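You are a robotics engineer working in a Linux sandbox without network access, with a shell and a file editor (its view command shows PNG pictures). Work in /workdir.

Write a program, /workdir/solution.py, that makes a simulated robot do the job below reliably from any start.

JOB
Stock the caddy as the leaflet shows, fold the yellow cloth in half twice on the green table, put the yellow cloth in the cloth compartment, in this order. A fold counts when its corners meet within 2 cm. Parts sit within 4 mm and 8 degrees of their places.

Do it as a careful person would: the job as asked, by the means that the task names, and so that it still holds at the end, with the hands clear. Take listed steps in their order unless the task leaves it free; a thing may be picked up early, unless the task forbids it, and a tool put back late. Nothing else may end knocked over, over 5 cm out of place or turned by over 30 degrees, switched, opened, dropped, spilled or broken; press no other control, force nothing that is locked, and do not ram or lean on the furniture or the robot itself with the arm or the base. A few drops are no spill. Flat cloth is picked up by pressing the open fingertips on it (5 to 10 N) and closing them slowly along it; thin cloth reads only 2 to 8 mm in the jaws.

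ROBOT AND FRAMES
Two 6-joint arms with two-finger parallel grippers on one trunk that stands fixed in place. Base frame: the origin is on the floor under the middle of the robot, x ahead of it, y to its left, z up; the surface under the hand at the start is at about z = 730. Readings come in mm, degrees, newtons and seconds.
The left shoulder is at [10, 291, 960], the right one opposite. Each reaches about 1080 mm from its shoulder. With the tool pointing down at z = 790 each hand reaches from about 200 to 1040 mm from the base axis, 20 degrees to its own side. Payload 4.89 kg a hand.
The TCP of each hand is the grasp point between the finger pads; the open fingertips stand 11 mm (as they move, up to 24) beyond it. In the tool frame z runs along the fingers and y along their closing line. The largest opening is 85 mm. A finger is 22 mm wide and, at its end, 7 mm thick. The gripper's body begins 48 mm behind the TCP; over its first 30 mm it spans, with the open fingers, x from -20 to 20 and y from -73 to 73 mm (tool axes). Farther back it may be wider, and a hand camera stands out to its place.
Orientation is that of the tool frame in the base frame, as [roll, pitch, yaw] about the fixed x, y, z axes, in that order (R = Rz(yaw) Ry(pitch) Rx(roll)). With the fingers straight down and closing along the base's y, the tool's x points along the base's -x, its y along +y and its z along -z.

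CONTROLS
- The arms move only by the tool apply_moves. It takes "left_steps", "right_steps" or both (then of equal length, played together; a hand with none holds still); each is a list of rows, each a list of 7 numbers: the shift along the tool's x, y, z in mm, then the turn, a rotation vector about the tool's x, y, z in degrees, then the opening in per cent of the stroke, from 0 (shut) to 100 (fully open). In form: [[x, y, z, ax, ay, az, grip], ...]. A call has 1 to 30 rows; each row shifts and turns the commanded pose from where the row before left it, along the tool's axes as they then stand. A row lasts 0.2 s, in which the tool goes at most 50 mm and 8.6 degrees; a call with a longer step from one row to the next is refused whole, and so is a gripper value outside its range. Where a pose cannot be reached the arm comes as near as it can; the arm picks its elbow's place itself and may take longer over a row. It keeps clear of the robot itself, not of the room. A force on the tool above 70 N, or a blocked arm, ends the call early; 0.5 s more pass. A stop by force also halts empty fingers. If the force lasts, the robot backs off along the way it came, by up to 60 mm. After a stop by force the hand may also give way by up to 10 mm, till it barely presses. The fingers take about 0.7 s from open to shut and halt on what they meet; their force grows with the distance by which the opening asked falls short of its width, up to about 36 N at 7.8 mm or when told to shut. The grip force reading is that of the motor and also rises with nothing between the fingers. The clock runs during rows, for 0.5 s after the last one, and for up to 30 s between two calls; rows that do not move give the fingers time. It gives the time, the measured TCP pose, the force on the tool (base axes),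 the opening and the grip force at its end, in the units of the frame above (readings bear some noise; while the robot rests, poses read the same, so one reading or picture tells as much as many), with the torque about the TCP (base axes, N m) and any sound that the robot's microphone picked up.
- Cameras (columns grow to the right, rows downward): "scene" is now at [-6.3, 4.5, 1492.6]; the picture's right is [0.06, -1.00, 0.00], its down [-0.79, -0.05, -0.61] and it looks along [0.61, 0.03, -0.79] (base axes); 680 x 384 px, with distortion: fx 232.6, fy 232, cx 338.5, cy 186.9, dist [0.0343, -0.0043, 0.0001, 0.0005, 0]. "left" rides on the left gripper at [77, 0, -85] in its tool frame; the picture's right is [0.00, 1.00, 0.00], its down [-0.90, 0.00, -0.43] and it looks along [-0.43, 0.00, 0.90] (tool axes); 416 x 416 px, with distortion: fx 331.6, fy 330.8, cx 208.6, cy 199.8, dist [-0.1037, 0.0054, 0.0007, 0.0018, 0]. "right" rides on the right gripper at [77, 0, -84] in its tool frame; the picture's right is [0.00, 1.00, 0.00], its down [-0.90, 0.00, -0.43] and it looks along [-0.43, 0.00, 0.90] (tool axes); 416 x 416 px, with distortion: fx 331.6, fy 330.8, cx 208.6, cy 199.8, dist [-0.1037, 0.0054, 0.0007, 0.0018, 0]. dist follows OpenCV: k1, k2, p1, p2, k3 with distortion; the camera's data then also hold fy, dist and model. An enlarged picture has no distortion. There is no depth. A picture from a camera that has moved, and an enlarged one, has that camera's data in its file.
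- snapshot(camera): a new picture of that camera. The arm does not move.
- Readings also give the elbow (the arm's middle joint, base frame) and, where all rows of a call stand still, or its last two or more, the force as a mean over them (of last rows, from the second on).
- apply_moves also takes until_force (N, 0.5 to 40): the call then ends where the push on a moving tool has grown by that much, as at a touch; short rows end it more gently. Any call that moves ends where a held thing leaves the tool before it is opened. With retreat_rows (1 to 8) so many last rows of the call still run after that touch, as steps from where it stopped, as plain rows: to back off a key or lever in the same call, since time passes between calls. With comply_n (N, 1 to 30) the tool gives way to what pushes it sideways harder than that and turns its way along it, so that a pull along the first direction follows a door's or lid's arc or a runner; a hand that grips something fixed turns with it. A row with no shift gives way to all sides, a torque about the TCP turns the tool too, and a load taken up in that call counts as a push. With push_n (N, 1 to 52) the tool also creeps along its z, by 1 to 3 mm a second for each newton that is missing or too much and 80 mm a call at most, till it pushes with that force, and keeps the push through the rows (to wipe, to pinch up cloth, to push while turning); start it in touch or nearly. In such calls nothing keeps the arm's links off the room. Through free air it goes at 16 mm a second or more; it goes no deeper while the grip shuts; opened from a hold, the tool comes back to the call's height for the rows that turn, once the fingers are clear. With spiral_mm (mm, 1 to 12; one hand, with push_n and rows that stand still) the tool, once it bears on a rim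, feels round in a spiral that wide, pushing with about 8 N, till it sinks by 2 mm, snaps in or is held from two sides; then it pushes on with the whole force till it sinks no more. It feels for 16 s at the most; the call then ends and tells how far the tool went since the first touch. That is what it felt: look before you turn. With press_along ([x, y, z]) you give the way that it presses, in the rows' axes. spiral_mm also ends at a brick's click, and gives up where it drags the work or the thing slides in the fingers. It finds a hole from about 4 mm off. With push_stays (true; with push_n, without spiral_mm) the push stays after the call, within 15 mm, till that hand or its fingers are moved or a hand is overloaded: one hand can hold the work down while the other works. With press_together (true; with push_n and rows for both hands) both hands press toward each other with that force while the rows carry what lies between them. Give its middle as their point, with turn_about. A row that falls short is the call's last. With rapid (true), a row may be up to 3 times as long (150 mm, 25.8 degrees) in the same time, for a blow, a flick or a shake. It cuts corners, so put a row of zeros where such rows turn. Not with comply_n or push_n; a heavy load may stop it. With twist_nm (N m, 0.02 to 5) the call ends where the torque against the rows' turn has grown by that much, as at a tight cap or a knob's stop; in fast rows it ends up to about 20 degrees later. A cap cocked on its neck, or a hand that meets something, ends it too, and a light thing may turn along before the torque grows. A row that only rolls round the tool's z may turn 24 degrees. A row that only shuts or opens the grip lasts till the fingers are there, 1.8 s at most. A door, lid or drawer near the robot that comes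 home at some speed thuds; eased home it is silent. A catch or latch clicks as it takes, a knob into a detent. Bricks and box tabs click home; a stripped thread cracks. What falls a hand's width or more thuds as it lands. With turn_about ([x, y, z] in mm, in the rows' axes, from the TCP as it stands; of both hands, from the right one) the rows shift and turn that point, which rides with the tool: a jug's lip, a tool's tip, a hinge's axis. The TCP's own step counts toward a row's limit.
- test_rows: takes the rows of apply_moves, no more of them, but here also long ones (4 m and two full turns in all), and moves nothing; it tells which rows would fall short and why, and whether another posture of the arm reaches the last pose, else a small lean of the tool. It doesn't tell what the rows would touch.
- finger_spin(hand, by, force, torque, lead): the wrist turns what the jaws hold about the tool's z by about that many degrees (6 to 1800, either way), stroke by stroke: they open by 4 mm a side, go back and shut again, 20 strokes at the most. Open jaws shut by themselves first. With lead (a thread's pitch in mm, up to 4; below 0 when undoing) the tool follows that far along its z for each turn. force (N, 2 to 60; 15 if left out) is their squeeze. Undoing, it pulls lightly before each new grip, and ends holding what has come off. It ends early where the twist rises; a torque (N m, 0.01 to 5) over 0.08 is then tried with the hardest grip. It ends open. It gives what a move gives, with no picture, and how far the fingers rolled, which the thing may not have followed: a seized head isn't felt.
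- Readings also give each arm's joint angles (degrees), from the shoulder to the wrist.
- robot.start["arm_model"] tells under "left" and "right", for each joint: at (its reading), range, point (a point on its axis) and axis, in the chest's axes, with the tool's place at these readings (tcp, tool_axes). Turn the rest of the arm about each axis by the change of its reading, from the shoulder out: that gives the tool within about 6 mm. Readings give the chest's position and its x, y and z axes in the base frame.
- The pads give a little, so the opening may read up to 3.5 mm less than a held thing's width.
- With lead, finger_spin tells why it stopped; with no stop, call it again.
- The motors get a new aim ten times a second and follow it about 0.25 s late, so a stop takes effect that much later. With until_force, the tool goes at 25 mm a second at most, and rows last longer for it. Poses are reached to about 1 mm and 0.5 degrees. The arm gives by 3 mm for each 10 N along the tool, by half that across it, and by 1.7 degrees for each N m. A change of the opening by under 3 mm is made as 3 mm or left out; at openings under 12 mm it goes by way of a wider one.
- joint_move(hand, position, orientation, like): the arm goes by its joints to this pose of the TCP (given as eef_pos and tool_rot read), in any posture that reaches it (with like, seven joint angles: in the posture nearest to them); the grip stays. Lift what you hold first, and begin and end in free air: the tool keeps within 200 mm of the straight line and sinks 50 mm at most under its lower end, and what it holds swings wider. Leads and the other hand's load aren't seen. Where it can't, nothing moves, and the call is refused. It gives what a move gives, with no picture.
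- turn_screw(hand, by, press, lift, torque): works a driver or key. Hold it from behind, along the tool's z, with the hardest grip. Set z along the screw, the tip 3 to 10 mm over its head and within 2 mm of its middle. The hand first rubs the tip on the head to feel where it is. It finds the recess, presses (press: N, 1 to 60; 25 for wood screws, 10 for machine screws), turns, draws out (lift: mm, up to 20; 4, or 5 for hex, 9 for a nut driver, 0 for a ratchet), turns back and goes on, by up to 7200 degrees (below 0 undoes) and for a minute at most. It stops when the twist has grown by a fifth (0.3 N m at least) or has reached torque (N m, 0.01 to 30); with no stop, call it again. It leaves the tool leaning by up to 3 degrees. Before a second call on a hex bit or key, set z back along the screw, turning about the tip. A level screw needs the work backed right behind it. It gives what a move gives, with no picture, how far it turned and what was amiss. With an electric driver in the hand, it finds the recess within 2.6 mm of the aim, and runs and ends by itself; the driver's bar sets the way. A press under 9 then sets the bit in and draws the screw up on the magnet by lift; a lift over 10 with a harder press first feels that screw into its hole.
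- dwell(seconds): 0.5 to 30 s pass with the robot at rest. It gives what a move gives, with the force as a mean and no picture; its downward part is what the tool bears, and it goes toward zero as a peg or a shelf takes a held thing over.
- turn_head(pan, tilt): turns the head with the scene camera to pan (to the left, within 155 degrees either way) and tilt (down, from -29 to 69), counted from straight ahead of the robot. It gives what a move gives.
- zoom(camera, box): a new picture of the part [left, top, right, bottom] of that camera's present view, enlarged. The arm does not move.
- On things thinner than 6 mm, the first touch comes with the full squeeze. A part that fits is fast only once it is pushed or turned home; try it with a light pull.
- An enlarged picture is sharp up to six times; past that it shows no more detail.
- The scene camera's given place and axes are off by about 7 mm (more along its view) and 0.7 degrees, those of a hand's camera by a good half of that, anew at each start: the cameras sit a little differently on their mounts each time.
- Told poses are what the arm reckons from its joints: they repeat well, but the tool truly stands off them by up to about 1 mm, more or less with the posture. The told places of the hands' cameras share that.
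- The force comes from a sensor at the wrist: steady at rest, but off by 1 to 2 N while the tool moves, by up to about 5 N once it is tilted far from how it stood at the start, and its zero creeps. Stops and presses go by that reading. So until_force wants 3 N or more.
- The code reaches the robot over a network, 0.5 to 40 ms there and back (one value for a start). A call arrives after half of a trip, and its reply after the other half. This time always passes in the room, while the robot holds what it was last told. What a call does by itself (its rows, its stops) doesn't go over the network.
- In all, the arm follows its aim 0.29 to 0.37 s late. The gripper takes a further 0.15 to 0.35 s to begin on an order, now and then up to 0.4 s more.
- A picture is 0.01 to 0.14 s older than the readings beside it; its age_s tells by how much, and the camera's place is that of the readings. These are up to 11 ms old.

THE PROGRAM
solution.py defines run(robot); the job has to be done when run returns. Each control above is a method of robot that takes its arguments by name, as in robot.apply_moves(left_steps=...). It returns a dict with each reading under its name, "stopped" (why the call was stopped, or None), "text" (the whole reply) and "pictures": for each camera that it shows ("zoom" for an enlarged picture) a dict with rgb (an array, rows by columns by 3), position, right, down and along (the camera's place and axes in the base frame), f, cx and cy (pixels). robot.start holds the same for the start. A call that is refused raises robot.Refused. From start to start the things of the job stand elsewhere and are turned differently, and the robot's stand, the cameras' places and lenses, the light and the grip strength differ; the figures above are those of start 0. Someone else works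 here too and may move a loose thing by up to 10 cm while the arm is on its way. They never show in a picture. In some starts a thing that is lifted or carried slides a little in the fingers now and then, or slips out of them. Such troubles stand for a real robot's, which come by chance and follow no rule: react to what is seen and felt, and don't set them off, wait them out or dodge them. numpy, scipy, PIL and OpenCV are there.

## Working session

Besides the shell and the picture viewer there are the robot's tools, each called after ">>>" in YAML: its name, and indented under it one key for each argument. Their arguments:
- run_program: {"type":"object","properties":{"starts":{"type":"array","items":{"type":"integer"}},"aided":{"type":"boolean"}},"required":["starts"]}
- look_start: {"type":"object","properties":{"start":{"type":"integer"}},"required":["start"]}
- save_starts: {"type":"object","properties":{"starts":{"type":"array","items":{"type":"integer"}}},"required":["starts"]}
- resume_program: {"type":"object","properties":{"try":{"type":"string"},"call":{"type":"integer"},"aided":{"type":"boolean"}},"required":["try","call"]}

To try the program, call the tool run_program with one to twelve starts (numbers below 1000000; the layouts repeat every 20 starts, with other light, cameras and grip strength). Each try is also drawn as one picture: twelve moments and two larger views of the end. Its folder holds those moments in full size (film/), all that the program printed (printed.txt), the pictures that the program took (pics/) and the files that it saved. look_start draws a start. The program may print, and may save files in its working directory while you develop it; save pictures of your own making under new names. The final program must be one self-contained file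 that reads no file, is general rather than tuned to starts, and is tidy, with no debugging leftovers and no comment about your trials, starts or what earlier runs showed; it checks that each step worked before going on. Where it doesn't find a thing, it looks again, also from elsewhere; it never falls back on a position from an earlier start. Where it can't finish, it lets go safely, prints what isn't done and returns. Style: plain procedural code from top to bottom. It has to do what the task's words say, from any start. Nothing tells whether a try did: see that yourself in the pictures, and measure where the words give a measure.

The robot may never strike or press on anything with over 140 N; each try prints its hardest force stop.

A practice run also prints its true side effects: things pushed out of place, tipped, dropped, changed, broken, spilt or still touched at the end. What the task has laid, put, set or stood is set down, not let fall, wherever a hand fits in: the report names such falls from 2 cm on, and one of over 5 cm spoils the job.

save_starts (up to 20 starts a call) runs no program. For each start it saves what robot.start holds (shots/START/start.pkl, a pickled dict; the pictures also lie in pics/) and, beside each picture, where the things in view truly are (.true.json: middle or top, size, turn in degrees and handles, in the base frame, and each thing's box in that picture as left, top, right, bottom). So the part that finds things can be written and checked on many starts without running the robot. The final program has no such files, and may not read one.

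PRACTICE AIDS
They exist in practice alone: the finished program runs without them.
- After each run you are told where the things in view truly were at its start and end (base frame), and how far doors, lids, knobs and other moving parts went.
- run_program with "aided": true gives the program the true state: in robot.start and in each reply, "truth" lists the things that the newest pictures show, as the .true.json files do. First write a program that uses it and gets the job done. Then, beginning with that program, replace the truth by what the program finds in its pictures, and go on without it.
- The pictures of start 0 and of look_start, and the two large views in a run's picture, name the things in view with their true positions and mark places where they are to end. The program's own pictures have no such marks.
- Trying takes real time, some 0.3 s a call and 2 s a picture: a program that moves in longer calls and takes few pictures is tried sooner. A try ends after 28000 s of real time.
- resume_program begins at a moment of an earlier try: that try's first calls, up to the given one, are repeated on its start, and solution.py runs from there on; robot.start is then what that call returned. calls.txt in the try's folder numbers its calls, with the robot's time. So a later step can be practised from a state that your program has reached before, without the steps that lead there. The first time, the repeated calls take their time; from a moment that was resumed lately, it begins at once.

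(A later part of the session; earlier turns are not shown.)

>>> run_program:
  starts: [212,213,214,215,216,217,218,219,220,221]
  aided: false

```text
start 212: the program ran to its end; ended at 264 s after 166 calls; force stops 0; side effects: none; picture: runs/079_start212/film.png
truly, at the start (base frame, mm): contact spray can middle [753.0, -329.0, 778.0], turned -71.0 degrees; screen cleaner middle [829.0, -299.0, 775.0], turned -107.0 degrees; dusting brush middle [605.0, -415.0, 768.0], turned 2.0 degrees; solder dispenser middle [648.0, -373.0, 761.0], turned -12.0 degrees; heat paste middle [603.0, -357.0, 749.0], turned -176.0 degrees; orange tape roll middle [692.0, -441.0, 739.0], turned 177.0 degrees; fuse pack middle [524.0, -304.0, 745.0], turned 152.0 degrees; yellow cloth middle [686.0, 162.0, 749.0], its own corners [[591.0, 151.0, 736.0], [641.0, 138.0, 731.0], [781.0, 122.0, 731.0], [643.0, 231.0, 731.0]], 24% lying open; green table top [798.0, 27.0, 730.0], turned -90.0 degrees; cloth compartment top [719.0, -140.0, 736.0], turned -90.0 degrees; grey caddy middle [653.0, -140.0, 744.0], turned -90.0 degrees
truly, at the end (base frame, mm): contact spray can middle [598.0, -78.0, 784.0], turned -76.0 degrees; screen cleaner middle [598.0, -138.0, 781.0], turned -107.0 degrees; dusting brush middle [599.0, -199.0, 774.0], turned -3.0 degrees; solder dispenser middle [578.0, -221.0, 763.0], turned 55.0 degrees; heat paste middle [521.0, -184.0, 755.0], turned -176.0 degrees; orange tape roll middle [535.0, -83.0, 745.0], turned 177.0 degrees; fuse pack middle [536.0, -141.0, 751.0], turned 90.0 degrees; yellow cloth middle [686.0, 162.0, 749.0], its own corners [[591.0, 151.0, 736.0], [641.0, 138.0, 731.0], [781.0, 122.0, 731.0],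 [643.0, 231.0, 731.0]], 24% lying open; green table top [798.0, 27.0, 730.0], turned -90.0 degrees; cloth compartment top [719.0, -139.0, 736.0], turned -90.0 degrees; red drive module middle [508.0, 670.0, 741.0], turned -90.0 degrees; green drive module middle [553.0, 670.0, 741.0], turned -90.0 degrees; blue drive module middle [598.0, 670.0, 741.0], turned -90.0 degrees; folded blue t-shirt middle [688.0, -752.0, 759.0], turned -89.0 degrees; folded blue t-shirt middle [684.0, -762.0, 739.0], turned -91.0 degrees; neck board middle [543.0, 760.0, 742.0], turned -110.0 degrees
Stopped, because the solder dispenser wasn't found. Not done: the solder dispenser into its holder; the yellow cloth folded and into its compartment.

start 213: the program ran to its end; ended at 527 s after 253 calls; force stops 0; side effects: none; picture: runs/079_start213/film.png
truly, at the start (base frame, mm): contact spray can middle [788.0, -204.0, 778.0], turned -46.0 degrees; screen cleaner middle [734.0, -298.0, 775.0], turned 81.0 degrees; dusting brush middle [797.0, -120.0, 768.0], turned -13.0 degrees; solder dispenser middle [937.0, -167.0, 761.0], turned -3.0 degrees; heat paste middle [873.0, -221.0, 749.0], turned -175.0 degrees; orange tape roll middle [875.0, -129.0, 739.0], turned 7.0 degrees; fuse pack middle [593.0, -260.0, 745.0], turned -180.0 degrees; yellow cloth middle [821.0, 394.0, 751.0], its own corners [[732.0, 382.0, 735.0], [785.0, 374.0, 730.0], [914.0, 369.0, 731.0], [783.0, 452.0, 731.0]], 20% lying open; green table top [898.0, 177.0, 730.0], turned -90.0 degrees; cloth compartment top [819.0, 10.0, 736.0], turned -90.0 degrees; grey caddy middle [753.0, 10.0, 744.0], turned -90.0 degrees
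truly, at the end (base frame, mm): contact spray can middle [699.0, 71.0, 784.0], turned -47.0 degrees; screen cleaner middle [698.0, 11.0, 781.0], turned 80.0 degrees; dusting brush middle [700.0, -49.0, 774.0], turned 47.0 degrees; solder dispenser middle [652.0, -60.0, 767.0], turned -3.0 degrees; heat paste middle [621.0, -34.0, 755.0], turned -175.0 degrees; orange tape roll middle [635.0, 66.0, 745.0], turned 69.0 degrees; fuse pack middle [636.0, 8.0, 751.0], turned 90.0 degrees; yellow cloth middle [823.0, 14.0, 740.0], its own corners [[887.0, 78.0, 751.0], [885.0, 81.0, 748.0], [889.0, 79.0, 739.0], [888.0, 70.0, 737.0]], 26% lying open; green table top [898.0, 177.0, 730.0], turned -90.0 degrees; cloth compartment top [819.0, 10.0, 736.0], turned -90.0 degrees
Done: the caddy is stocked, and the yellow cloth lies folded twice in its compartment.

start 214: the program ran to its end; ended at 809 s after 355 calls; force stops 0; side effects: none; picture: runs/079_start214/film.png
truly, at the start (base frame, mm): contact spray can middle [820.0, -458.0, 778.0], turned -87.0 degrees; screen cleaner middle [657.0, -422.0, 775.0], turned 7.0 degrees; dusting brush middle [855.0, -322.0, 768.0], turned 8.0 degrees; solder dispenser middle [691.0, -499.0, 761.0], turned -20.0 degrees; heat paste middle [681.0, -319.0, 749.0], turned 16.0 degrees; orange tape roll middle [768.0, -355.0, 739.0], turned 68.0 degrees; fuse pack middle [579.0, -372.0, 745.0], turned 124.0 degrees; yellow cloth middle [734.0, 133.0, 745.0], its own corners [[631.0, 187.0, 744.0], [672.0, 129.0, 731.0], [805.0, 60.0, 731.0], [846.0, 217.0, 731.0]], 34% lying open; green table top [798.0, -22.0, 730.0], turned -90.0 degrees; cloth compartment top [719.0, -190.0, 736.0], turned -90.0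 degrees; grey caddy middle [653.0, -190.0, 744.0], turned -90.0 degrees
truly, at the end (base frame, mm): contact spray can middle [598.0, -130.0, 784.0], turned -86.0 degrees; screen cleaner middle [599.0, -190.0, 781.0], turned 7.0 degrees; dusting brush middle [599.0, -250.0, 774.0], turned 8.0 degrees; solder dispenser middle [552.0, -261.0, 767.0], turned -20.0 degrees; heat paste middle [521.0, -235.0, 755.0], turned 77.0 degrees; orange tape roll middle [536.0, -135.0, 745.0], turned 69.0 degrees; fuse pack middle [537.0, -193.0, 751.0], turned 91.0 degrees; yellow cloth middle [732.0, -184.0, 740.0], its own corners [[794.0, -117.0, 744.0], [794.0, -118.0, 737.0], [788.0, -111.0, 741.0], [793.0, -123.0, 737.0]], 26% lying open; green table top [798.0, -22.0, 730.0], turned -90.0 degrees; cloth compartment top [719.0, -190.0, 736.0], turned -90.0 degrees; red drive module middle [508.0, 620.0, 741.0], turned -90.0 degrees; green drive module middle [553.0, 620.0, 741.0], turned -90.0 degrees; blue drive module middle [598.0, 620.0, 741.0], turned -90.0 degrees; neck board middle [543.0, 710.0, 742.0], turned -110.0 degrees; folded blue t-shirt middle [688.0, -802.0, 759.0], turned -89.0 degrees; folded blue t-shirt middle [684.0, -812.0, 739.0], turned -91.0 degrees
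Done: the caddy is stocked, and the yellow cloth lies folded twice in its compartment.

start 215: the program ran to its end; ended at 878 s after 406 calls; force stops 0; side effects: none; picture: runs/079_start215/film.png
truly, at the start (base frame, mm): contact spray can middle [673.0, -204.0, 778.0], turned 60.0 degrees; screen cleaner middle [604.0, -189.0, 775.0], turned 145.0 degrees; dusting brush middle [405.0, -188.0, 768.0], turned -56.0 degrees; solder dispenser middle [427.0, -277.0, 761.0], turned 20.0 degrees; heat paste middle [698.0, -124.0, 749.0], turned -34.0 degrees; orange tape roll middle [532.0, -180.0, 739.0], turned 154.0 degrees; fuse pack middle [540.0, -272.0, 745.0], turned 11.0 degrees; yellow cloth middle [588.0, 366.0, 746.0], its own corners [[477.0, 368.0, 733.0], [540.0, 346.0, 731.0], [679.0, 301.0, 733.0], [593.0, 468.0, 734.0]], 27% lying open; green table top [698.0, 177.0, 730.0], turned -90.0 degrees; cloth compartment top [619.0, 10.0, 736.0], turned -90.0 degrees; grey caddy middle [553.0, 10.0, 744.0], turned -90.0 degrees; leaflet middle [898.0, 39.0, 863.0], turned -93.0 degrees
truly, at the end (base frame, mm): contact spray can middle [498.0, 70.0, 784.0], turned 60.0 degrees; screen cleaner middle [498.0, 10.0, 781.0], turned 145.0 degrees; dusting brush middle [498.0, -49.0, 774.0], turned -56.0 degrees; solder dispenser middle [452.0, -61.0, 767.0], turned 20.0 degrees; heat paste middle [422.0, -35.0, 755.0], turned -34.0 degrees; orange tape roll middle [436.0, 65.0, 745.0], turned 155.0 degrees; fuse pack middle [436.0, 6.0, 751.0], turned 90.0 degrees; yellow cloth middle [624.0, 17.0, 740.0], its own corners [[691.0, 82.0, 747.0], [673.0, 64.0, 736.0], [688.0, 83.0, 737.0], [687.0, 84.0, 740.0]], 25% lying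 open; green table top [698.0, 177.0, 730.0], turned -90.0 degrees; cloth compartment top [619.0, 10.0, 736.0], turned -90.0 degrees; folded blue t-shirt middle [588.0, -602.0, 759.0], turned -89.0 degrees; folded blue t-shirt middle [584.0, -612.0, 739.0], turned -91.0 degrees
Done: the caddy is stocked, and the yellow cloth lies folded twice in its compartment.

start 216: the program ran to its end; ended at 291 s after 168 calls; force stops 0; side effects: call solder on the floor; picture: runs/079_start216/film.png
truly, at the start (base frame, mm): contact spray can middle [569.0, -203.0, 778.0], turned -150.0 degrees; screen cleaner middle [559.0, -261.0, 775.0], turned -2.0 degrees; dusting brush middle [873.0, -204.0, 768.0], turned 80.0 degrees; solder dispenser middle [504.0, -191.0, 761.0], turned 170.0 degrees; heat paste middle [803.0, -336.0, 749.0], turned -118.0 degrees; orange tape roll middle [643.0, -309.0, 739.0], turned 94.0 degrees; fuse pack middle [788.0, -257.0, 745.0], turned 124.0 degrees; yellow cloth middle [742.0, 244.0, 747.0], its own corners [[661.0, 299.0, 731.0], [683.0, 232.0, 731.0], [812.0, 161.0, 731.0], [759.0, 279.0, 742.0]], 24% lying open; green table top [798.0, 127.0, 730.0], turned -90.0 degrees; cloth compartment top [719.0, -40.0, 736.0], turned -90.0 degrees; grey caddy middle [653.0, -40.0, 744.0], turned -90.0 degrees
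truly, at the end (base frame, mm): contact spray can middle [507.0, -168.0, 748.0], turned 59.0 degrees; screen cleaner middle [599.0, -41.0, 781.0], turned -48.0 degrees; dusting brush middle [599.0, -100.0, 774.0], turned 79.0 degrees; solder dispenser middle [768.0, -55.0, 10.0], turned -67.0 degrees; heat paste middle [803.0, -336.0, 749.0], turned -118.0 degrees; orange tape roll middle [643.0, -309.0, 739.0], turned 94.0 degrees; fuse pack middle [788.0, -257.0, 745.0], turned 124.0 degrees; yellow cloth middle [742.0, 244.0, 747.0], its own corners [[661.0, 299.0, 731.0], [683.0, 232.0, 731.0], [812.0, 161.0, 731.0], [759.0, 279.0, 742.0]], 24% lying open; green table top [798.0, 127.0, 730.0], turned -90.0 degrees; cloth compartment top [719.0, -40.0, 736.0], turned -90.0 degrees; folded blue t-shirt middle [688.0, -652.0, 759.0], turned -89.0 degrees; folded blue t-shirt middle [684.0, -662.0, 739.0], turned -91.0 degrees; red drive module middle [508.0, 770.0, 741.0], turned -90.0 degrees; green drive module middle [553.0, 770.0, 741.0], turned -90.0 degrees
Stopped, because the contact spray can didn't get into its holder. Not done: the contact spray can into its holder; the fuse pack into its holder; the tape roll into its holder; the heat paste into its holder; the solder dispenser into its holder; the yellow cloth folded and into its compartment.

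start 217: the program ran to its end; ended at 1900 s after 792 calls; force stops 0; side effects: none; picture: runs/079_start217/film.png
truly, at the start (base frame, mm): contact spray can middle [803.0, -142.0, 778.0], turned 37.0 degrees; screen cleaner middle [788.0, -304.0, 775.0], turned 10.0 degrees; dusting brush middle [809.0, -204.0, 768.0], turned 106.0 degrees; solder dispenser middle [971.0, -89.0, 761.0], turned -59.0 degrees; heat paste middle [929.0, -225.0, 749.0], turned -16.0 degrees; orange tape roll middle [712.0, -179.0, 739.0], turned -96.0 degrees; fuse pack middle [627.0, -226.0, 745.0], turned 150.0 degrees; yellow cloth middle [784.0, 297.0, 750.0], its own corners [[689.0, 281.0, 739.0], [750.0, 279.0, 731.0], [889.0, 261.0, 731.0], [728.0, 325.0, 731.0]], 21% lying open; green table top [898.0, 177.0, 730.0], turned -90.0 degrees; cloth compartment top [819.0, 10.0, 736.0], turned -90.0 degrees; grey caddy middle [753.0, 10.0, 744.0], turned -90.0 degrees; folded blue t-shirt middle [788.0, -602.0, 759.0], turned -89.0 degrees; folded blue t-shirt middle [784.0, -612.0, 739.0], turned -91.0 degrees
truly, at the end (base frame, mm): contact spray can middle [699.0, 69.0, 784.0], turned 37.0 degrees; screen cleaner middle [699.0, 10.0, 781.0], turned 10.0 degrees; dusting brush middle [699.0, -50.0, 774.0], turned 166.0 degrees; solder dispenser middle [653.0, -61.0, 767.0], turned -59.0 degrees; heat paste middle [622.0, -35.0, 755.0], turned -16.0 degrees; orange tape roll middle [635.0, 64.0, 745.0], turned -97.0 degrees; fuse pack middle [636.0, 7.0, 751.0], turned 90.0 degrees; yellow cloth middle [828.0, 15.0, 740.0], its own corners [[896.0, 80.0, 747.0], [892.0, 72.0, 737.0], [890.0, 80.0, 737.0], [890.0, 85.0, 740.0]], 25% lying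 open; green table top [898.0, 177.0, 730.0], turned -90.0 degrees; cloth compartment top [819.0, 10.0, 736.0], turned -90.0 degrees
Done: the caddy is stocked, and the yellow cloth lies folded twice in its compartment.

start 218: the program ran to its end; ended at 930 s after 426 calls; force stops 0; side effects: none; picture: runs/079_start218/film.png
truly, at the start (base frame, mm): contact spray can middle [883.0, -371.0, 778.0], turned 141.0 degrees; screen cleaner middle [734.0, -395.0, 775.0], turned -149.0 degrees; dusting brush middle [727.0, -298.0, 768.0], turned 24.0 degrees; solder dispenser middle [629.0, -224.0, 761.0], turned -72.0 degrees; heat paste middle [761.0, -180.0, 749.0], turned 87.0 degrees; orange tape roll middle [865.0, -239.0, 739.0], turned -158.0 degrees; fuse pack middle [591.0, -286.0, 745.0], turned 172.0 degrees; yellow cloth middle [878.0, 298.0, 747.0], its own corners [[764.0, 292.0, 732.0], [825.0, 266.0, 731.0], [974.0, 271.0, 731.0], [870.0, 325.0, 765.0]], 28% lying open; green table top [898.0, 128.0, 730.0], turned -90.0 degrees; cloth compartment top [819.0, -40.0, 736.0], turned -90.0 degrees; grey caddy middle [753.0, -40.0, 744.0], turned -90.0 degrees; folded blue t-shirt middle [788.0, -652.0, 759.0], turned -89.0 degrees; folded blue t-shirt middle [784.0, -662.0, 739.0], turned -91.0 degrees
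truly, at the end (base frame, mm): contact spray can middle [698.0, 21.0, 784.0], turned 141.0 degrees; screen cleaner middle [699.0, -40.0, 781.0], turned -148.0 degrees; dusting brush middle [699.0, -99.0, 774.0], turned 24.0 degrees; solder dispenser middle [653.0, -110.0, 767.0], turned -72.0 degrees; heat paste middle [622.0, -84.0, 755.0], turned 87.0 degrees; orange tape roll middle [635.0, 16.0, 745.0], turned -159.0 degrees; fuse pack middle [637.0, -43.0, 751.0], turned 90.0 degrees; yellow cloth middle [821.0, -35.0, 739.0], its own corners [[891.0, 23.0, 748.0], [889.0, 29.0, 742.0], [886.0, 31.0, 742.0], [885.0, 22.0, 740.0]], 26% lying open; green table top [898.0, 128.0, 730.0], turned -90.0 degrees; cloth compartment top [819.0, -40.0, 736.0], turned -90.0 degrees
Done: the caddy is stocked, and the yellow cloth lies folded twice in its compartment.

start 219: the program ran to its end; ended at 487 s after 246 calls; force stops 0; side effects: none; picture: runs/079_start219/film.png
truly, at the start (base frame, mm): contact spray can middle [553.0, -350.0, 778.0], turned 18.0 degrees; screen cleaner middle [631.0, -348.0, 775.0], turned 35.0 degrees; dusting brush middle [630.0, -273.0, 768.0], turned -142.0 degrees; solder dispenser middle [859.0, -335.0, 761.0], turned -119.0 degrees; heat paste middle [716.0, -287.0, 749.0], turned 70.0 degrees; orange tape roll middle [660.0, -470.0, 739.0], turned -155.0 degrees; fuse pack middle [796.0, -377.0, 745.0], turned 118.0 degrees; yellow cloth middle [725.0, 131.0, 748.0], its own corners [[627.0, 170.0, 738.0], [650.0, 109.0, 731.0], [761.0, 36.0, 731.0], [758.0, 181.0, 759.0]], 26% lying open; green table top [848.0, 27.0, 730.0], turned -90.0 degrees; cloth compartment top [769.0, -140.0, 736.0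], turned -90.0 degrees; grey caddy middle [703.0, -140.0, 744.0], turned -90.0 degrees; folded blue t-shirt middle [738.0, -752.0, 759.0], turned -89.0 degrees
truly, at the end (base frame, mm): contact spray can middle [648.0, -80.0, 784.0], turned 18.0 degrees; screen cleaner middle [648.0, -140.0, 781.0], turned 35.0 degrees; dusting brush middle [648.0, -200.0, 774.0], turned -98.0 degrees; solder dispenser middle [602.0, -211.0, 767.0], turned -119.0 degrees; heat paste middle [572.0, -185.0, 755.0], turned 79.0 degrees; orange tape roll middle [586.0, -86.0, 745.0], turned -156.0 degrees; fuse pack middle [585.0, -143.0, 751.0], turned 91.0 degrees; yellow cloth middle [768.0, -142.0, 740.0], its own corners [[834.0, -83.0, 745.0], [828.0, -81.0, 756.0], [833.0, -86.0, 741.0], [830.0, -77.0, 743.0]], 25% lying open; green table top [848.0, 27.0, 730.0], turned -90.0 degrees; cloth compartment top [769.0, -140.0, 736.0], turned -90.0 degrees; red drive module middle [558.0, 670.0, 741.0], turned -90.0 degrees; green drive module middle [603.0, 670.0, 741.0], turned -90.0 degrees; blue drive module middle [648.0, 670.0, 741.0], turned -90.0 degrees; neck board middle [593.0, 760.0, 742.0], turned -110.0 degrees
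Done: the caddy is stocked, and the yellow cloth lies folded twice in its compartment.

start 220: the program ran to its end; ended at 1633 s after 666 calls; force stops 0; side effects: none; picture: runs/079_start220/film.png
truly, at the start (base frame, mm): contact spray can middle [747.0, -401.0, 778.0], turned 171.0 degrees; screen cleaner middle [442.0, -277.0, 775.0], turned 162.0 degrees; dusting brush middle [653.0, -380.0, 768.0], turned -91.0 degrees; solder dispenser middle [745.0, -260.0, 761.0], turned 87.0 degrees; heat paste middle [655.0, -486.0, 749.0], turned -60.0 degrees; orange tape roll middle [615.0, -293.0, 739.0], turned 176.0 degrees; fuse pack middle [599.0, -402.0, 745.0], turned 14.0 degrees; yellow cloth middle [707.0, 153.0, 746.0], its own corners [[601.0, 190.0, 735.0], [647.0, 145.0, 733.0], [738.0, 56.0, 731.0], [735.0, 212.0, 755.0]], 32% lying open; green table top [748.0, 28.0, 730.0], turned -90.0 degrees; cloth compartment top [669.0, -140.0, 736.0], turned -90.0 degrees; grey caddy middle [603.0, -140.0, 744.0], turned -90.0 degrees; folded blue t-shirt middle [638.0, -752.0, 759.0], turned -89.0 degrees; folded blue t-shirt middle [634.0, -762.0, 739.0], turned -91.0 degrees
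truly, at the end (base frame, mm): contact spray can middle [549.0, -80.0, 784.0], turned 171.0 degrees; screen cleaner middle [549.0, -140.0, 781.0], turned 162.0 degrees; dusting brush middle [550.0, -200.0, 774.0], turned -91.0 degrees; solder dispenser middle [503.0, -211.0, 767.0], turned 162.0 degrees; heat paste middle [472.0, -186.0, 755.0], turned -60.0 degrees; orange tape roll middle [486.0, -84.0, 745.0], turned 166.0 degrees; fuse pack middle [487.0, -143.0, 751.0], turned 90.0 degrees; yellow cloth middle [636.0, 106.0, 733.0], its own corners [[503.0, -31.0, 731.0], [506.0, 243.0, 731.0], [775.0, 237.0, 742.0], [726.0, -13.0, 731.0]], 93% lying open; green table top [748.0, 28.0, 730.0], turned -90.0 degrees; cloth compartment top [669.0, -140.0, 736.0], turned -90.0 degrees; red drive module middle [458.0, 670.0, 741.0], turned -90.0 degrees; green drive module middle [503.0, 670.0, 741.0], turned -90.0 degrees; blue drive module middle [548.0, 670.0, 741.0], turned -90.0 degrees; folded blue t-shirt middle [638.0, -752.0, 759.0], turned -89.0 degrees; folded blue t-shirt middle [634.0, -762.0, 739.0], turned -91.0 degrees; neck board middle [493.0, 760.0, 742.0], turned -110.0 degrees
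Stopped, because the yellow cloth didn't come to lie flat. Not done: the yellow cloth folded and into its compartment.

start 221: the program ran to its end; ended at 454 s after 228 calls; force stops 0; side effects: none; picture: runs/079_start221/film.png
truly, at the start (base frame, mm): contact spray can middle [537.0, -349.0, 778.0], turned 21.0 degrees; screen cleaner middle [703.0, -366.0, 775.0], turned -22.0 degrees; dusting brush middle [649.0, -239.0, 768.0], turned 165.0 degrees; solder dispenser middle [774.0, -432.0, 761.0], turned 26.0 degrees; heat paste middle [706.0, -239.0, 749.0], turned 78.0 degrees; orange tape roll middle [632.0, -403.0, 739.0], turned -75.0 degrees; fuse pack middle [786.0, -234.0, 745.0], turned -59.0 degrees; yellow cloth middle [697.0, 168.0, 752.0], its own corners [[603.0, 175.0, 740.0], [665.0, 158.0, 730.0], [784.0, 118.0, 731.0], [667.0, 207.0, 732.0]], 20% lying open; green table top [798.0, 77.0, 730.0], turned -90.0 degrees; cloth compartment top [719.0, -90.0, 736.0], turned -90.0 degrees; grey caddy middle [653.0, -90.0, 744.0], turned -90.0 degrees
truly, at the end (base frame, mm): contact spray can middle [599.0, -30.0, 784.0], turned 21.0 degrees; screen cleaner middle [599.0, -90.0, 781.0], turned -12.0 degrees; dusting brush middle [599.0, -151.0, 774.0], turned 167.0 degrees; solder dispenser middle [552.0, -161.0, 767.0], turned 27.0 degrees; heat paste middle [522.0, -135.0, 755.0], turned 78.0 degrees; orange tape roll middle [535.0, -35.0, 745.0], turned -75.0 degrees; fuse pack middle [535.0, -93.0, 751.0], turned -90.0 degrees; yellow cloth middle [725.0, -85.0, 739.0], its own corners [[792.0, -22.0, 746.0], [793.0, -29.0, 753.0], [790.0, -26.0, 737.0], [789.0, -27.0, 743.0]], 26% lying open; green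 table top [798.0, 77.0, 730.0], turned -90.0 degrees; cloth compartment top [719.0, -90.0, 736.0], turned -90.0 degrees; red drive module middle [508.0, 720.0, 741.0], turned -90.0 degrees; folded blue t-shirt middle [688.0, -702.0, 759.0], turned -89.0 degrees; green drive module middle [553.0, 720.0, 741.0], turned -90.0 degrees; folded blue t-shirt middle [684.0, -712.0, 739.0], turned -91.0 degrees; blue drive module middle [598.0, 720.0, 741.0], turned -90.0 degrees
Done: the caddy is stocked, and the yellow cloth lies folded twice in its compartment.
```

```bash
cd /workdir; cat src/e_parts.py
```

```text
# ---------------------------------------------------------------- first look

def calibrate(hand):
    """Look at the caddy's rims from three sides to learn how the hand's camera sits and where the caddy is."""
    for attempt in range(3):
        pics = []
        for x, y, yaw, lean in ((-60, 40, 80, 0), (-120, 0, 0, 0), (-50, -40, -90, -10)):
            R = down(S['caddy'][2] + yaw * SIDE[hand], lean)
            go(hand, *view(in_caddy([x, y * SIDE[hand], 25]), R, 245), wait=2)
            pics.append(call('snapshot', camera=hand)['pictures'][hand])
        mount, caddy, support = fit_mount(pics, S['caddy'])
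        if support > 400:
            S['mount'][hand], S['caddy'] = mount, caddy
            return park(hand)
        park(hand)
        S['caddy'] = caddy_from_head()
    raise RuntimeError("the caddy's holders weren't made out")


def caddy_from_head():
    for pan, tilt in ((None, None), (0, 52), (-25, 48), (25, 48)):
        if pan is not None:
            call('turn_head', pan=pan, tilt=tilt)
        score, caddy = spot_caddy(head_picture(), (650, -50), 380)
        if score > 0.6:
            pic = head_picture(in_caddy([0, 0, 10], caddy), 330)
            return fit_caddy(pic, match_rims(pic, caddy, 21, np.arange(-6, 7, 1.5)))[0]
    raise RuntimeError("the caddy wasn't found")


def survey():
    move({hand: [(PARKED[hand], down(), 85)] for hand in HANDS}, wait=1)
    S['caddy'] = caddy_from_head()
    calibrate('left')
    calibrate('right')
    S['head shift'] = flat(S['caddy'] - caddy_from_head())
    wide = dict(S['wide'], position=S['wide']['position'] + S['head shift'])
    S['table'] = table_bounds(wide, S['caddy'])
    score, S['leaflet'] = find_leaflet(wide, S['caddy'])
    if score < 0.4:
        raise RuntimeError("the leaflet wasn't found")
    parts_from_head()


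def loose_parts():
    return [name for name in PARTS if name not in S['stocked']]


def parts_from_head():
    """Note where the head sees parts standing on the table."""
    near, right, _ = S['table']
    centre = np.array([near + 270, right + 250, TABLE])
    pic = head_picture(centre, 580)
    for name in S['stocked']:
        blank_out(pic, name, S['parts'][name])
    for name in loose_parts():
        score, pose = spot_part(pic, name, centre, 300)
        if score > 0.4:
            S['parts'][name] = pose
            blank_out(pic, name, pose)


def parts_from_hand(wanted, around, half):
    """Note the parts that the right hand's camera shows clearly near a point. Tells whether the wanted one, which
    may also have fallen over, is among them."""
    pic, seen = snapshot('right'), []
    for name in S['stocked']:
        blank_out(pic, name, S['parts'][name])
    for name in loose_parts():
        fits = [fit_resting(pic, name, S['parts'][name]) if name in S['parts'] else (None, 0.0)]
        for fallen in (False, True):
            if not fallen or (name == wanted and (max(fit[1] for fit in fits) < 0.85 or name in S['dropped'])):
                score, pose = spot_part(pic, name, flat(around, TABLE), half, fallen)
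                if score > 0.35:
                    fits.append(fit_resting(pic, name, pose))
        pose, agreement = max(fits, key=lambda fit: fit[1])
        if agreement > 0.68:
            S['parts'][name] = same_way_up(name, pose)
            blank_out(pic, name, pose)
            seen.append(name)
    return wanted in seen


def flipped(name, pose):
    return pose[0] + pose[1][:, 2] * height(name), pose[1] @ turn([180, 0, 0])


def same_way_up(name, pose):
    """The outlines of two parts don't tell top from foot, so what was known of that is kept."""
    known = S['parts'].get(name)
    if name in ('fuse pack', 'heat paste') and known and known[1][:, 2] @ pose[1][:, 2] < -0.7:
        return flipped(name, pose)
    return pose


def search(name, last_seen):
    """Look for a part from above, beginning where it was last."""
    near, right, _ = S['table']
    spots = [np.array([near + x, right + y, TABLE]) for x in (130, 330, 480) for y in (130, 330, 530)]
    for spot in [flat(last_seen, TABLE)] + sorted(spots, key=lambda spot: norm(spot[:2] - last_seen[:2])):
        poses = [view(spot, down(0, lean), distance) for distance in (330, 400, 470) for lean in (-8, 5, 20, 35)]
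        points = hand_points(85)
        for p, R in poses:
            if p[2] > TABLE + 150 and reachable('right', p, R) and clearance(p + points @ R.T) > 25:
                travel('right', p, R, 85)
                if parts_from_hand(name, spot, 170):
                    return
                break
    park('right')
    parts_from_head()
    if name not in S['parts']:
        raise RuntimeError(f"the {name} wasn't found")


# ---------------------------------------------------------------- stocking the caddy
# How a part is held is told by its foot and its axes in the tool frame.

def backed_off(p, R, z):
    """The pose moved back along the fingers to a height over the table."""
    return p + R[:, 2] * (TABLE + z - p[2]) / R[2, 2], R


def held_pose(held):
    p, R = measured('right')
    return p + R @ held[0], R @ held[1]


def upright_lean(held):
    """The lean of the hand at which the held part stands upright."""
    return heading(-held[1][::-2, 2])


def next_lean(held, lean):
    """The lean at which a part that was taken at this lean can rest most nearly upright."""
    leans = [a for a in (lean, lean - 90, lean + 90) if -60 < a < 50]
    return min(leans, key=lambda a: abs(wrap(a - upright_lean(held))))


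def fits_holder(name, held, span, lean):
    return span == PARTS[name]['width'] and abs(upright_lean(held) - lean) < 5 and -10 < lean < 34


def grasps(name):
    """The ways to close the right hand on a part as it rests: effort, yaw, lean, pose, span and how it is held."""
    foot, axes = S['parts'][name]
    axis, part = axes[:, 2], PARTS[name]
    if name == 'fuse pack':
        closings = [(axes[:, k], span) for k, span in ((1, part['width']), (0, 50)) if abs(axes[2, k]) < 0.5]
    elif abs(axis[2]) > 0.7:
        closings = [(flat(way(angle)), part['width']) for angle in range(0, 180, 15)]
    else:
        closings = [(unit(np.cross(UP, axis)), part['width'])]
    for closing, span in closings:
        for yaw in (wrap(heading(closing) - 90), wrap(heading(closing) + 90)):
            for lean in (0, 8, -8, 16, -16, 24, -24, 32, 36, 45, -45, -55):
                R = down(yaw, lean)
                below = 10 * abs(R[2, 2]) + 11 * abs(R[2, 0])
                pads = foot + axis * (part['hold'] + below if axis[2] > 0.7 else height(name) * (0.62 + 0.3 * axis[2]))
                pads[2] = max(pads[2], TABLE + below + 3)
                p = pads - R[:, 2] * (finger_length(span) - 10)
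                own = axes if name == 'fuse pack' else np.c_[np.cross(R[:, 1], axis), R[:, 1], axis]
                held = ((foot - p) @ R * [1, 0, 1], R.T @ own)
                if fits_holder(name, held, span, lean):
                    effort = abs(yaw) / 30 + abs(lean) / 3
                else:
                    effort = 14 + abs(wrap(next_lean(held, lean) - upright_lean(held))) / 6 + abs(yaw) / 60 + abs(lean) / 30
                yield effort, yaw, lean, (p, R), span, held


def plan_grasp(name):
    """The grasp with the most room and the least effort: its lean, pose, span and how the part is then held."""
    best = (np.inf,)
    for effort, yaw, lean, (p, R), span, held in sorted(grasps(name), key=lambda grasp: grasp[0]):
        high = backed_off(p, R, 150)[0]
        if effort < best[0] and reachable('right', p, R) and reachable('right', high, R):
            points = hand_points(span + JAW_ROOM) @ R.T
            room = min(clearance(q + points, name) for q in np.linspace(p, high, 5))
            cost = effort + max(0, 12 - room) + 10 * max(0, 4 - room)
            if cost < best[0] and (p + points)[:, 2].min() > TABLE + 1:
                best = (cost, lean, (p, R), span, held)
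    if best[0] == np.inf:
        raise RuntimeError(f'the {name} is out of reach')
    return best[1:]


def pick(name):
    """Take a part as it rests. Gives the hand's lean, the span in the jaws and how the part is held, or None."""
    for attempt in range(4):
        before = middle(name, S['parts'][name])
        _, pose, span, _ = plan_grasp(name)
        travel('right', *backed_off(*pose, 150), span + JAW_ROOM)
        if not parts_from_hand(name, before, 130):
            return None
        lean, pose, span, _ = plan_grasp(name)
        if norm(middle(name, S['parts'][name]) - before) > 25:
            continue
        top = max((S['parts'][name][0] + corners @ S['parts'][name][1].T)[:, 2].max() for _, corners in pieces(name))
        travel('right', *backed_off(*pose, 150), span + JAW_ROOM, then=[backed_off(*pose, top - TABLE + 42)])
        closer, agreement = fit_resting(snapshot('right'), name, S['parts'][name])
        shift = middle(name, closer) - middle(name, S['parts'][name])
        if agreement > 0.5 and norm(shift) < 3:
            break
    else:
        return None
    _, _, _, held = plan_grasp(name)
    p, R = pose[0] + shift, pose[1]
    reached = go('right', p, until_force=4) or norm(measured('right')[0] - p) < 2
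    if reached:
        go('right', opening=span - 10)
    if not reached or abs(width('right') - span + 1) > 4:
        go('right', opening=span + JAW_ROOM, wait=2)
        go('right', *backed_off(p, R, 150))
        return None
    del S['parts'][name]
    return lean, span, (held[0] + (p - measured('right')[0]) @ R * [1, 0, 1], held[1])


def load_points(name, span, held):
    """Points on the hand and on the part in it, in the tool frame."""
    corners = np.vstack([corners[::3] if len(corners) > 8 else corners for _, corners in pieces(name)])
    return np.vstack([hand_points(span), held[0] + np.vstack([corners, corners * [1, 1, 0.6]]) @ held[1].T])


def carry(name, span, held, p, R):
    """Take the held part to a pose, no higher than its way needs. Tells whether it is still in the fingers."""
    points = load_points(name, span, held)
    start = S['aim']['right']
    for rise in range(45, 200, 20):
        first = backed_off(*start, start[0][2] - TABLE + rise) if start[1][2, 2] < -0.8 else (start[0] + UP * rise, start[1])
        lowest = (p + points @ R.T)[:, 2].min() - TABLE
        stations = [first] + route('right', first, (p + UP * max(0, rise - lowest), R))
        clouds = [q + points @ A.T for q, A in along_route(stations)]
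        if min(min(clearance(cloud), cloud[:, 2].min() - TABLE) for cloud in clouds) > 12:
            break
    move({'right': stations + [(p, R)]}, step=32, wait=1)
    return abs(width('right') - span) < 5 and not S['reply']['stopped']


def set_down(name, span, held, lean):
    """Put the held part on a free spot of the table, as nearly upright as the grasp allows."""
    near, right, _ = S['table']
    body, hand = load_points(name, span, held)[len(hand_points(span)):], hand_points(span + JAW_ROOM)
    here, best = measured('right')[0], (np.inf,)
    for yaw in range(-180, 180, 30):
        R = down(yaw, next_lean(held, lean))
        axis = R @ held[1][:, 2]
        awkward = abs(wrap(heading(-axis))) / 15 if abs(axis[2]) < 0.7 else abs(yaw) / 60
        for spot in ((near + x, right + y) for x in range(100, 400, 45) for y in range(80, 330, 45)):
            p = flat(np.subtract(spot, (body @ R.T).mean(0)[:2]), TABLE - (body @ R.T)[:, 2].min())
            effort = awkward + norm(p - here) / 150
            if effort < best[0] and reachable('right', p, R) and reachable('right', p + UP * 130, R):
                cost = effort + max(0, 60 - clearance(p + body @ R.T)) / 4 + max(0, 20 - clearance(p + hand @ R.T))
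                if cost < best[0]:
                    best = (cost, p, R)
    _, p, R = best
    if not carry(name, span, held, p + UP * 18, R):
        return False
    go('right', p - UP * 4, step=4, until_force=4)
    S['parts'][name] = held_pose(held)
    go('right', opening=span + JAW_ROOM, wait=1)
    go('right', *backed_off(*S['aim']['right'], 150))
    return True


def over_holder(name, held, z):
    """The hand's pose that holds the part upright over its holder, with its foot at a height over the table."""
    R = down(S['caddy'][2], upright_lean(held))
    return in_caddy([*PARTS[name]['place'][:2], z]) - R @ held[0], R


def upside_down(pic, name, pose):
    """Whether a held fuse pack lacks its print on top, or the heat paste shows its label's lines the wrong way up."""
    foot, axes = pose
    light = tones(pic)[2]
    if name == 'fuse pack':
        top = sample(light, project(pic, foot + (grid(1, 0.1) * [17, 4, 0] + UP * height(name)) @ axes.T))
        return np.percentile(top, 70) - np.percentile(top, 10) < 0.25
    if name == 'heat paste':
        facing = heading((pic['position'] - foot) @ axes)
        heights = np.arange(8, 30.1, 0.5)
        side = np.array([[flat(14 * way(facing + angle), z) for angle in range(-40, 41, 8)] for z in heights])
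        profile = np.median(sample(light, project(pic, foot + side @ axes.T)), axis=1)
        return heights[3:-3][np.argmax(profile[:-6] + profile[6:] - 2 * profile[3:-3])] < 18.5
    return False


def refind_caddy(pic):
    """Correct the caddy's pose from a hand's picture. Tells whether enough of its rims were seen."""
    for half, angles in ((6, (0,)), (120, range(-12, 13, 3))):
        caddy, support = fit_caddy(pic, match_rims(pic, S['caddy'], half, angles))
        if support > 45:
            shift = flat(caddy - S['caddy'])
            S['caddy'] = caddy
            for name in S['stocked']:
                S['parts'][name] = holder_pose(name)
            return norm(shift)
    return None


def holder_pose(name):
    return in_caddy([*PARTS[name]['place'][:2], CADDY_FLOOR]), spin(S['caddy'][2])


def insert(name, span, held, lean):
    """Set the held part into its holder, or else back on the table. Tells whether it went into the holder."""
    rim = PARTS[name]['place'][2]
    for attempt in range(3):
        if not carry(name, span, held, *over_holder(name, held, rim + 20)):
            return False
        pic = snapshot('right')
        shift = refind_caddy(pic)
        if shift is None or shift < 8:
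            break
    if name in S['dropped'] and upside_down(pic, name, held_pose(held)):
        set_down(name, span, flipped(name, held), lean)
        return False
    axis = held[1][:, 2]
    off_centre = fit_state(pic, name, lambda x: held_pose((held[0] + [0, x[0], 0] + x[1] * axis, held[1])), (0, 0), (0.5, 3))[2][0]
    p, R = over_holder(name, (held[0] + [0, np.clip(off_centre, -1, 1), 0], held[1]), rim + 12)
    go('right', p, R, wait=1)
    go('right', shifted('right', flat(p - measured('right')[0])))
    go('right', shifted('right', -UP * (rim + 18 - CADDY_FLOOR)), step=4, until_force=6)
    for limit, feeling in ((CADDY_FLOOR + 3, {}), (rim - 5.5, {'spiral_mm': 4})):
        if held_pose(held)[0][2] > TABLE + limit and width('right') > span - 5:
            move({'right': [(None,)] * 6}, push_n=9, press_along=(-UP @ R).tolist(), **feeling)
    if held_pose(held)[0][2] > TABLE + rim - 5.5 and not S['reply']['stopped'] and width('right') > span - 5:
        set_down(name, span, held, lean)
        return False
    go('right', opening=span + (4 if name == 'tape roll' else 9), wait=1)
    go('right', lifted('right', 150), wait=1)
    return True


def seated(name):
    """Whether the right hand's camera sees the part standing in its holder, from where it is or from the side."""
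    for yaw in (None, -50, 40):
        if yaw is not None:
            travel('right', *view(holder_pose(name)[0], down(yaw, 8), 270), 85)
        pic = snapshot('right')
        refind_caddy(pic)
        pose, agreement = fit_resting(pic, name, holder_pose(name))
        likely = likeness(pic, name, pose, np.zeros((1, 3)))[0]
        if agreement > 0.5 and likely > 0.25 and norm(pose[0] - holder_pose(name)[0]) < 3.5:
            return True
    return False


def stock(name):
    last_seen = in_caddy([0, -230, 0])
    for attempt in range(10):
        if name not in S['parts']:
            search(name, last_seen)
        grasp = pick(name)
        if grasp is None:
            last_seen = S['parts'].pop(name)[0]
            continue
        lean, span, held = grasp
        taken = measured('right')[0]
        if not fits_holder(name, held, span, lean):
            set_down(name, span, held, lean)
        elif insert(name, span, held, lean) and seated(name):
            S['stocked'].append(name)
            S['parts'][name] = holder_pose(name)
            return
        if name not in S['parts']:
            S['dropped'].add(name)
            last_seen = (taken + measured('right')[0]) / 2
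    raise RuntimeError(f"the {name} didn't get into its holder")
```

View /workdir/runs/079_start216/film.png

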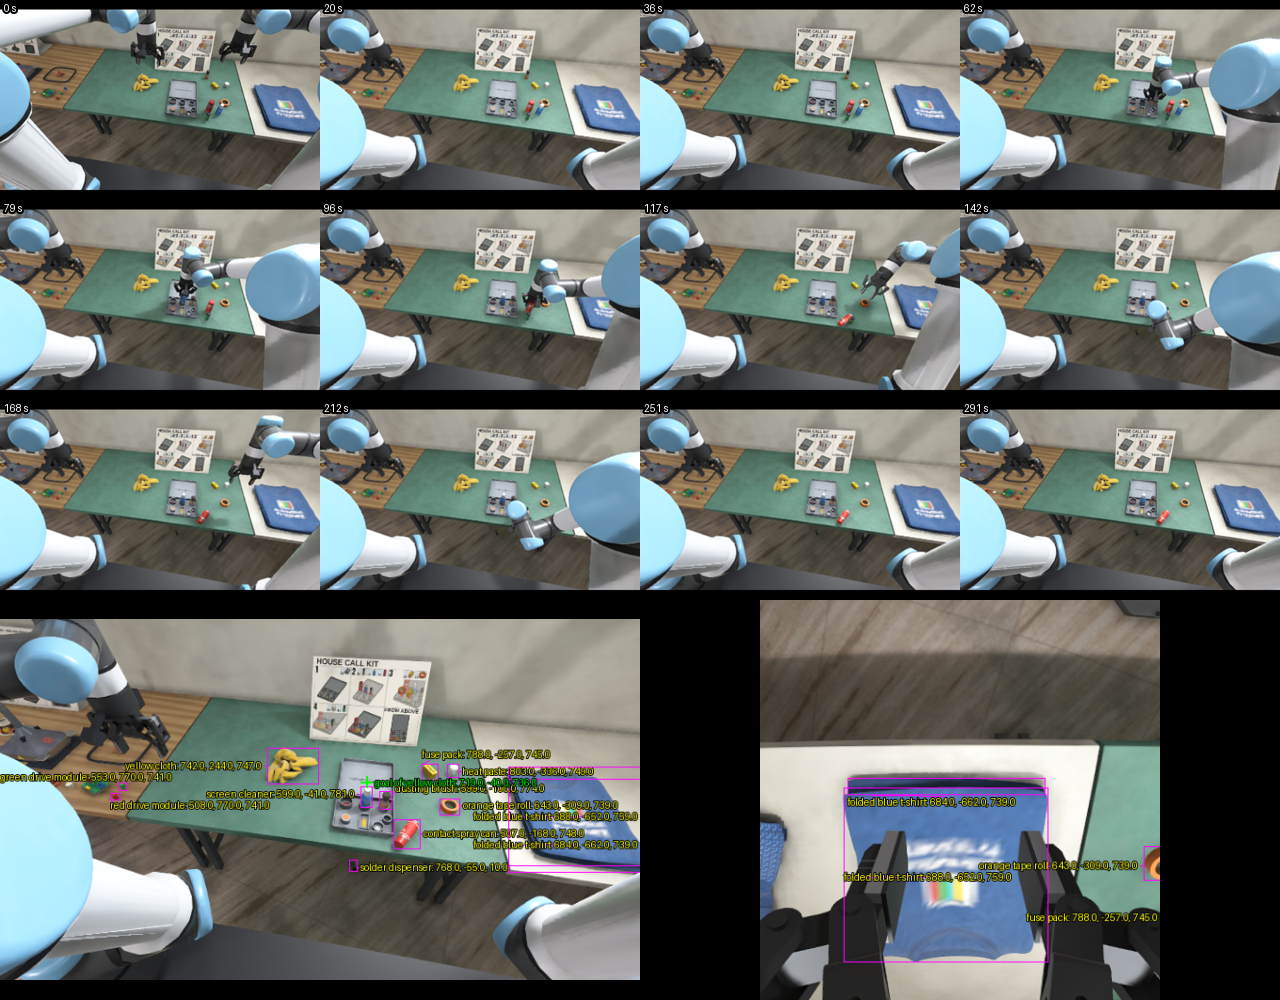

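```bash
cd /workdir; tail -n +95 runs/079_start212/calls.txt | awk '{printf "%s %s %s | ", $1,$2,$4}'; echo; ls runs/079_start212/pics | grep png | tail -40 | tr '\n' ' '; echo; cat runs/079_start216/calls.txt | awk '{printf "%s %s %s | ", $1,$2,$4}'; echo; ls runs/079_start216/pics | grep png | tr '\n' ' '; cat mont.py
```

```text
95 152.7 snapshot | 96 155.0 apply_moves | 97 156.5 apply_moves | 98 159.3 apply_moves | 99 159.3 snapshot | 100 160.5 apply_moves | 101 161.4 apply_moves | 102 163.6 apply_moves | 103 164.9 apply_moves | 104 166.4 apply_moves | 105 166.4 snapshot | 106 169.1 apply_moves | 107 169.1 snapshot | 108 171.2 apply_moves | 109 171.2 snapshot | 110 173.9 apply_moves | 111 175.4 apply_moves | 112 177.1 apply_moves | 113 179.2 apply_moves | 114 179.2 snapshot | 115 183.8 apply_moves | 116 183.8 snapshot | 117 186.3 apply_moves | 118 186.3 snapshot | 119 188.6 apply_moves | 120 190.2 apply_moves | 121 195.0 apply_moves | 122 196.9 apply_moves | 123 198.4 apply_moves | 124 200.1 apply_moves | 125 201.1 apply_moves | 126 201.1 snapshot | 127 202.5 apply_moves | 128 202.5 snapshot | 129 209.7 apply_moves | 130 211.2 apply_moves | 131 214.3 apply_moves | 132 214.3 snapshot | 133 215.5 apply_moves | 134 216.4 apply_moves | 135 218.9 apply_moves | 136 220.9 apply_moves | 137 222.4 apply_moves | 138 222.4 snapshot | 139 225.2 apply_moves | 140 225.2 snapshot | 141 229.1 apply_moves | 142 229.1 snapshot | 143 231.7 apply_moves | 144 231.8 snapshot | 145 233.7 apply_moves | 146 233.7 snapshot | 147 236.4 apply_moves | 148 236.4 snapshot | 149 239.2 apply_moves | 150 239.2 snapshot | 151 241.6 apply_moves | 152 241.6 snapshot | 153 245.1 apply_moves | 154 245.1 snapshot | 155 247.3 apply_moves | 156 247.4 snapshot | 157 250.0 apply_moves | 158 250.1 snapshot | 159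 252.4 apply_moves | 160 252.5 snapshot | 161 255.7 apply_moves | 162 255.7 snapshot | 163 260.9 apply_moves | 164 260.9 zoom | 165 262.5 apply_moves | 166 264.0 apply_moves | 
052_right.png 059_right.png 061_right.png 064_right.png 069_right.png 076_right.png 078_right.png 081_right.png 086_right.png 093_right.png 095_right.png 097_right.png 102_right.png 111_right.png 113_right.png 115_right.png 120_right.png 127_right.png 129_right.png 131_right.png 137_right.png 140_right.png 142_right.png 151_right.png 153_right.png 158_right.png 165_right.png 167_right.png 169_right.png 171_right.png 174_right.png 176_right.png 178_right.png 180_right.png 182_right.png 185_right.png 187_right.png 189_right.png 191_right.png 194_zoom.png 
1 3.1 apply_moves | 2 3.2 snapshot | 3 3.4 zoom | 4 7.4 apply_moves | 5 7.4 snapshot | 6 10.5 apply_moves | 7 10.6 snapshot | 8 14.1 apply_moves | 9 14.1 snapshot | 10 19.6 apply_moves | 11 23.5 apply_moves | 12 23.5 snapshot | 13 26.9 apply_moves | 14 26.9 snapshot | 15 30.4 apply_moves | 16 30.4 snapshot | 17 36.4 apply_moves | 18 36.4 snapshot | 19 36.5 zoom | 20 38.4 zoom | 21 44.2 apply_moves | 22 44.2 snapshot | 23 46.4 apply_moves | 24 46.5 snapshot | 25 50.0 apply_moves | 26 51.9 apply_moves | 27 55.5 apply_moves | 28 55.5 snapshot | 29 56.7 apply_moves | 30 57.6 apply_moves | 31 60.3 apply_moves | 32 62.0 apply_moves | 33 63.6 apply_moves | 34 63.6 snapshot | 35 66.3 apply_moves | 36 66.4 snapshot | 37 68.7 apply_moves | 38 68.8 snapshot | 39 72.5 apply_moves | 40 74.0 apply_moves | 41 77.9 apply_moves | 42 77.9 snapshot | 43 79.1 apply_moves | 44 80.0 apply_moves | 45 82.7 apply_moves | 46 84.2 apply_moves | 47 85.6 apply_moves | 48 85.6 snapshot | 49 87.9 apply_moves | 50 87.9 snapshot | 51 90.0 apply_moves | 52 90.1 snapshot | 53 93.6 apply_moves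 | 54 95.6 apply_moves | 55 97.1 apply_moves | 56 98.8 apply_moves | 57 98.9 snapshot | 58 101.2 apply_moves | 59 101.2 snapshot | 60 103.8 apply_moves | 61 103.9 snapshot | 62 107.4 apply_moves | 63 108.9 apply_moves | 64 111.1 apply_moves | 65 112.8 apply_moves | 66 112.8 snapshot | 67 116.5 apply_moves | 68 116.5 snapshot | 69 121.7 apply_moves | 70 121.7 snapshot | 71 125.4 apply_moves | 72 126.9 apply_moves | 73 129.5 apply_moves | 74 132.1 apply_moves | 75 132.1 snapshot | 76 135.7 apply_moves | 77 135.8 snapshot | 78 138.7 apply_moves | 79 138.8 snapshot | 80 141.6 apply_moves | 81 142.9 apply_moves | 82 144.2 apply_moves | 83 147.0 apply_moves | 84 147.0 snapshot | 85 150.8 apply_moves | 86 150.8 snapshot | 87 153.9 apply_moves | 88 153.9 snapshot | 89 156.8 apply_moves | 90 158.1 apply_moves | 91 159.4 apply_moves | 92 162.2 apply_moves | 93 162.2 snapshot | 94 165.0 apply_moves | 95 165.0 snapshot | 96 168.1 apply_moves | 97 168.2 snapshot | 98 171.6 apply_moves | 99 171.7 snapshot | 100 174.3 apply_moves | 101 174.4 snapshot | 102 178.1 apply_moves | 103 178.1 snapshot | 104 180.6 apply_moves | 105 180.6 snapshot | 106 183.4 apply_moves | 107 183.4 snapshot | 108 186.1 apply_moves | 109 186.1 snapshot | 110 189.5 apply_moves | 111 189.6 snapshot | 112 195.3 apply_moves | 113 195.3 zoom | 114 200.3 apply_moves | 115 200.3 snapshot | 116 202.9 apply_moves | 117 203.0 snapshot | 118 206.6 apply_moves | 119 206.7 snapshot | 120 209.6 apply_moves | 121 209.6 snapshot | 122 212.3 apply_moves | 123 213.6 apply_moves | 124 214.9 apply_moves | 125 217.7 apply_moves | 126 217.7 snapshot | 127 220.5 apply_moves | 128 220.5 snapshot | 129 223.6 apply_moves | 130 223.6 snapshot | 131 227.0 apply_moves | 132 227.1 snapshot | 133 229.8 apply_moves | 134 229.8 snapshot | 135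 233.5 apply_moves | 136 233.6 snapshot | 137 236.1 apply_moves | 138 236.1 snapshot | 139 238.9 apply_moves | 140 238.9 snapshot | 141 241.5 apply_moves | 142 241.6 snapshot | 143 245.0 apply_moves | 144 245.0 snapshot | 145 250.7 apply_moves | 146 250.7 zoom | 147 255.7 apply_moves | 148 255.7 snapshot | 149 258.4 apply_moves | 150 258.4 snapshot | 151 262.1 apply_moves | 152 262.2 snapshot | 153 265.0 apply_moves | 154 265.0 snapshot | 155 267.8 apply_moves | 156 269.1 apply_moves | 157 270.5 apply_moves | 158 273.2 apply_moves | 159 273.2 snapshot | 160 277.0 apply_moves | 161 277.0 snapshot | 162 279.9 apply_moves | 163 280.0 snapshot | 164 282.7 apply_moves | 165 284.0 apply_moves | 166 285.4 apply_moves | 167 286.9 apply_moves | 168 290.8 apply_moves | 
000_left.png 000_right.png 000_scene.png 002_scene.png 003_zoom.png 005_left.png 008_left.png 010_left.png 014_right.png 017_right.png 019_right.png 022_scene.png 023_zoom.png 024_zoom.png 027_right.png 029_right.png 035_right.png 042_right.png 044_right.png 047_right.png 052_right.png 060_right.png 062_right.png 065_right.png 071_right.png 074_right.png 076_right.png 082_right.png 085_right.png 087_right.png 094_right.png 096_right.png 098_right.png 104_right.png 107_right.png 109_right.png 115_right.png 117_right.png 120_right.png 122_right.png 124_right.png 127_right.png 129_right.png 131_right.png 133_right.png 136_right.png 138_zoom.png 141_right.png 143_right.png 145_right.png 147_right.png 153_right.png 155_right.png 158_right.png 160_right.png 162_right.png 164_right.png 167_right.png 169_right.png 171_right.png 173_right.png 176_zoom.png 178_right.png 180_right.png 182_right.png 185_right.png 190_right.png 192_right.png 195_right.png import sys,cv2,numpy as np
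def mont(files,out,cols=3,h=416,labels=True):
    ims=[]
    for f in files:
        m=cv2.imread(f) if isinstance(f,str) else f
        s=h/m.shape[0]; m=cv2.resize(m,None,fx=s,fy=s,interpolation=cv2.INTER_AREA if s<1 else cv2.INTER_CUBIC)
        if labels and isinstance(f,str): cv2.putText(m,f.split('/')[-1][:-4],(3,14),0,0.45,(255,0,255),1)
        ims.append(m)
    w=max(m.shape[1] for m in ims); hh=max(m.shape[0] for m in ims)
    ims=[np.pad(m,((0,hh-m.shape[0]),(0,w-m.shape[1]),(0,0))) for m in ims]
    while len(ims)%cols: ims.append(ims[0]*0)
    cv2.imwrite(out,np.vstack([np.hstack(ims[i:i+cols]) for i in range(0,len(ims),cols)]))
if __name__=='__main__':
    mont(sys.argv[4:],sys.argv[1],int(sys.argv[2]),int(sys.argv[3]))
```

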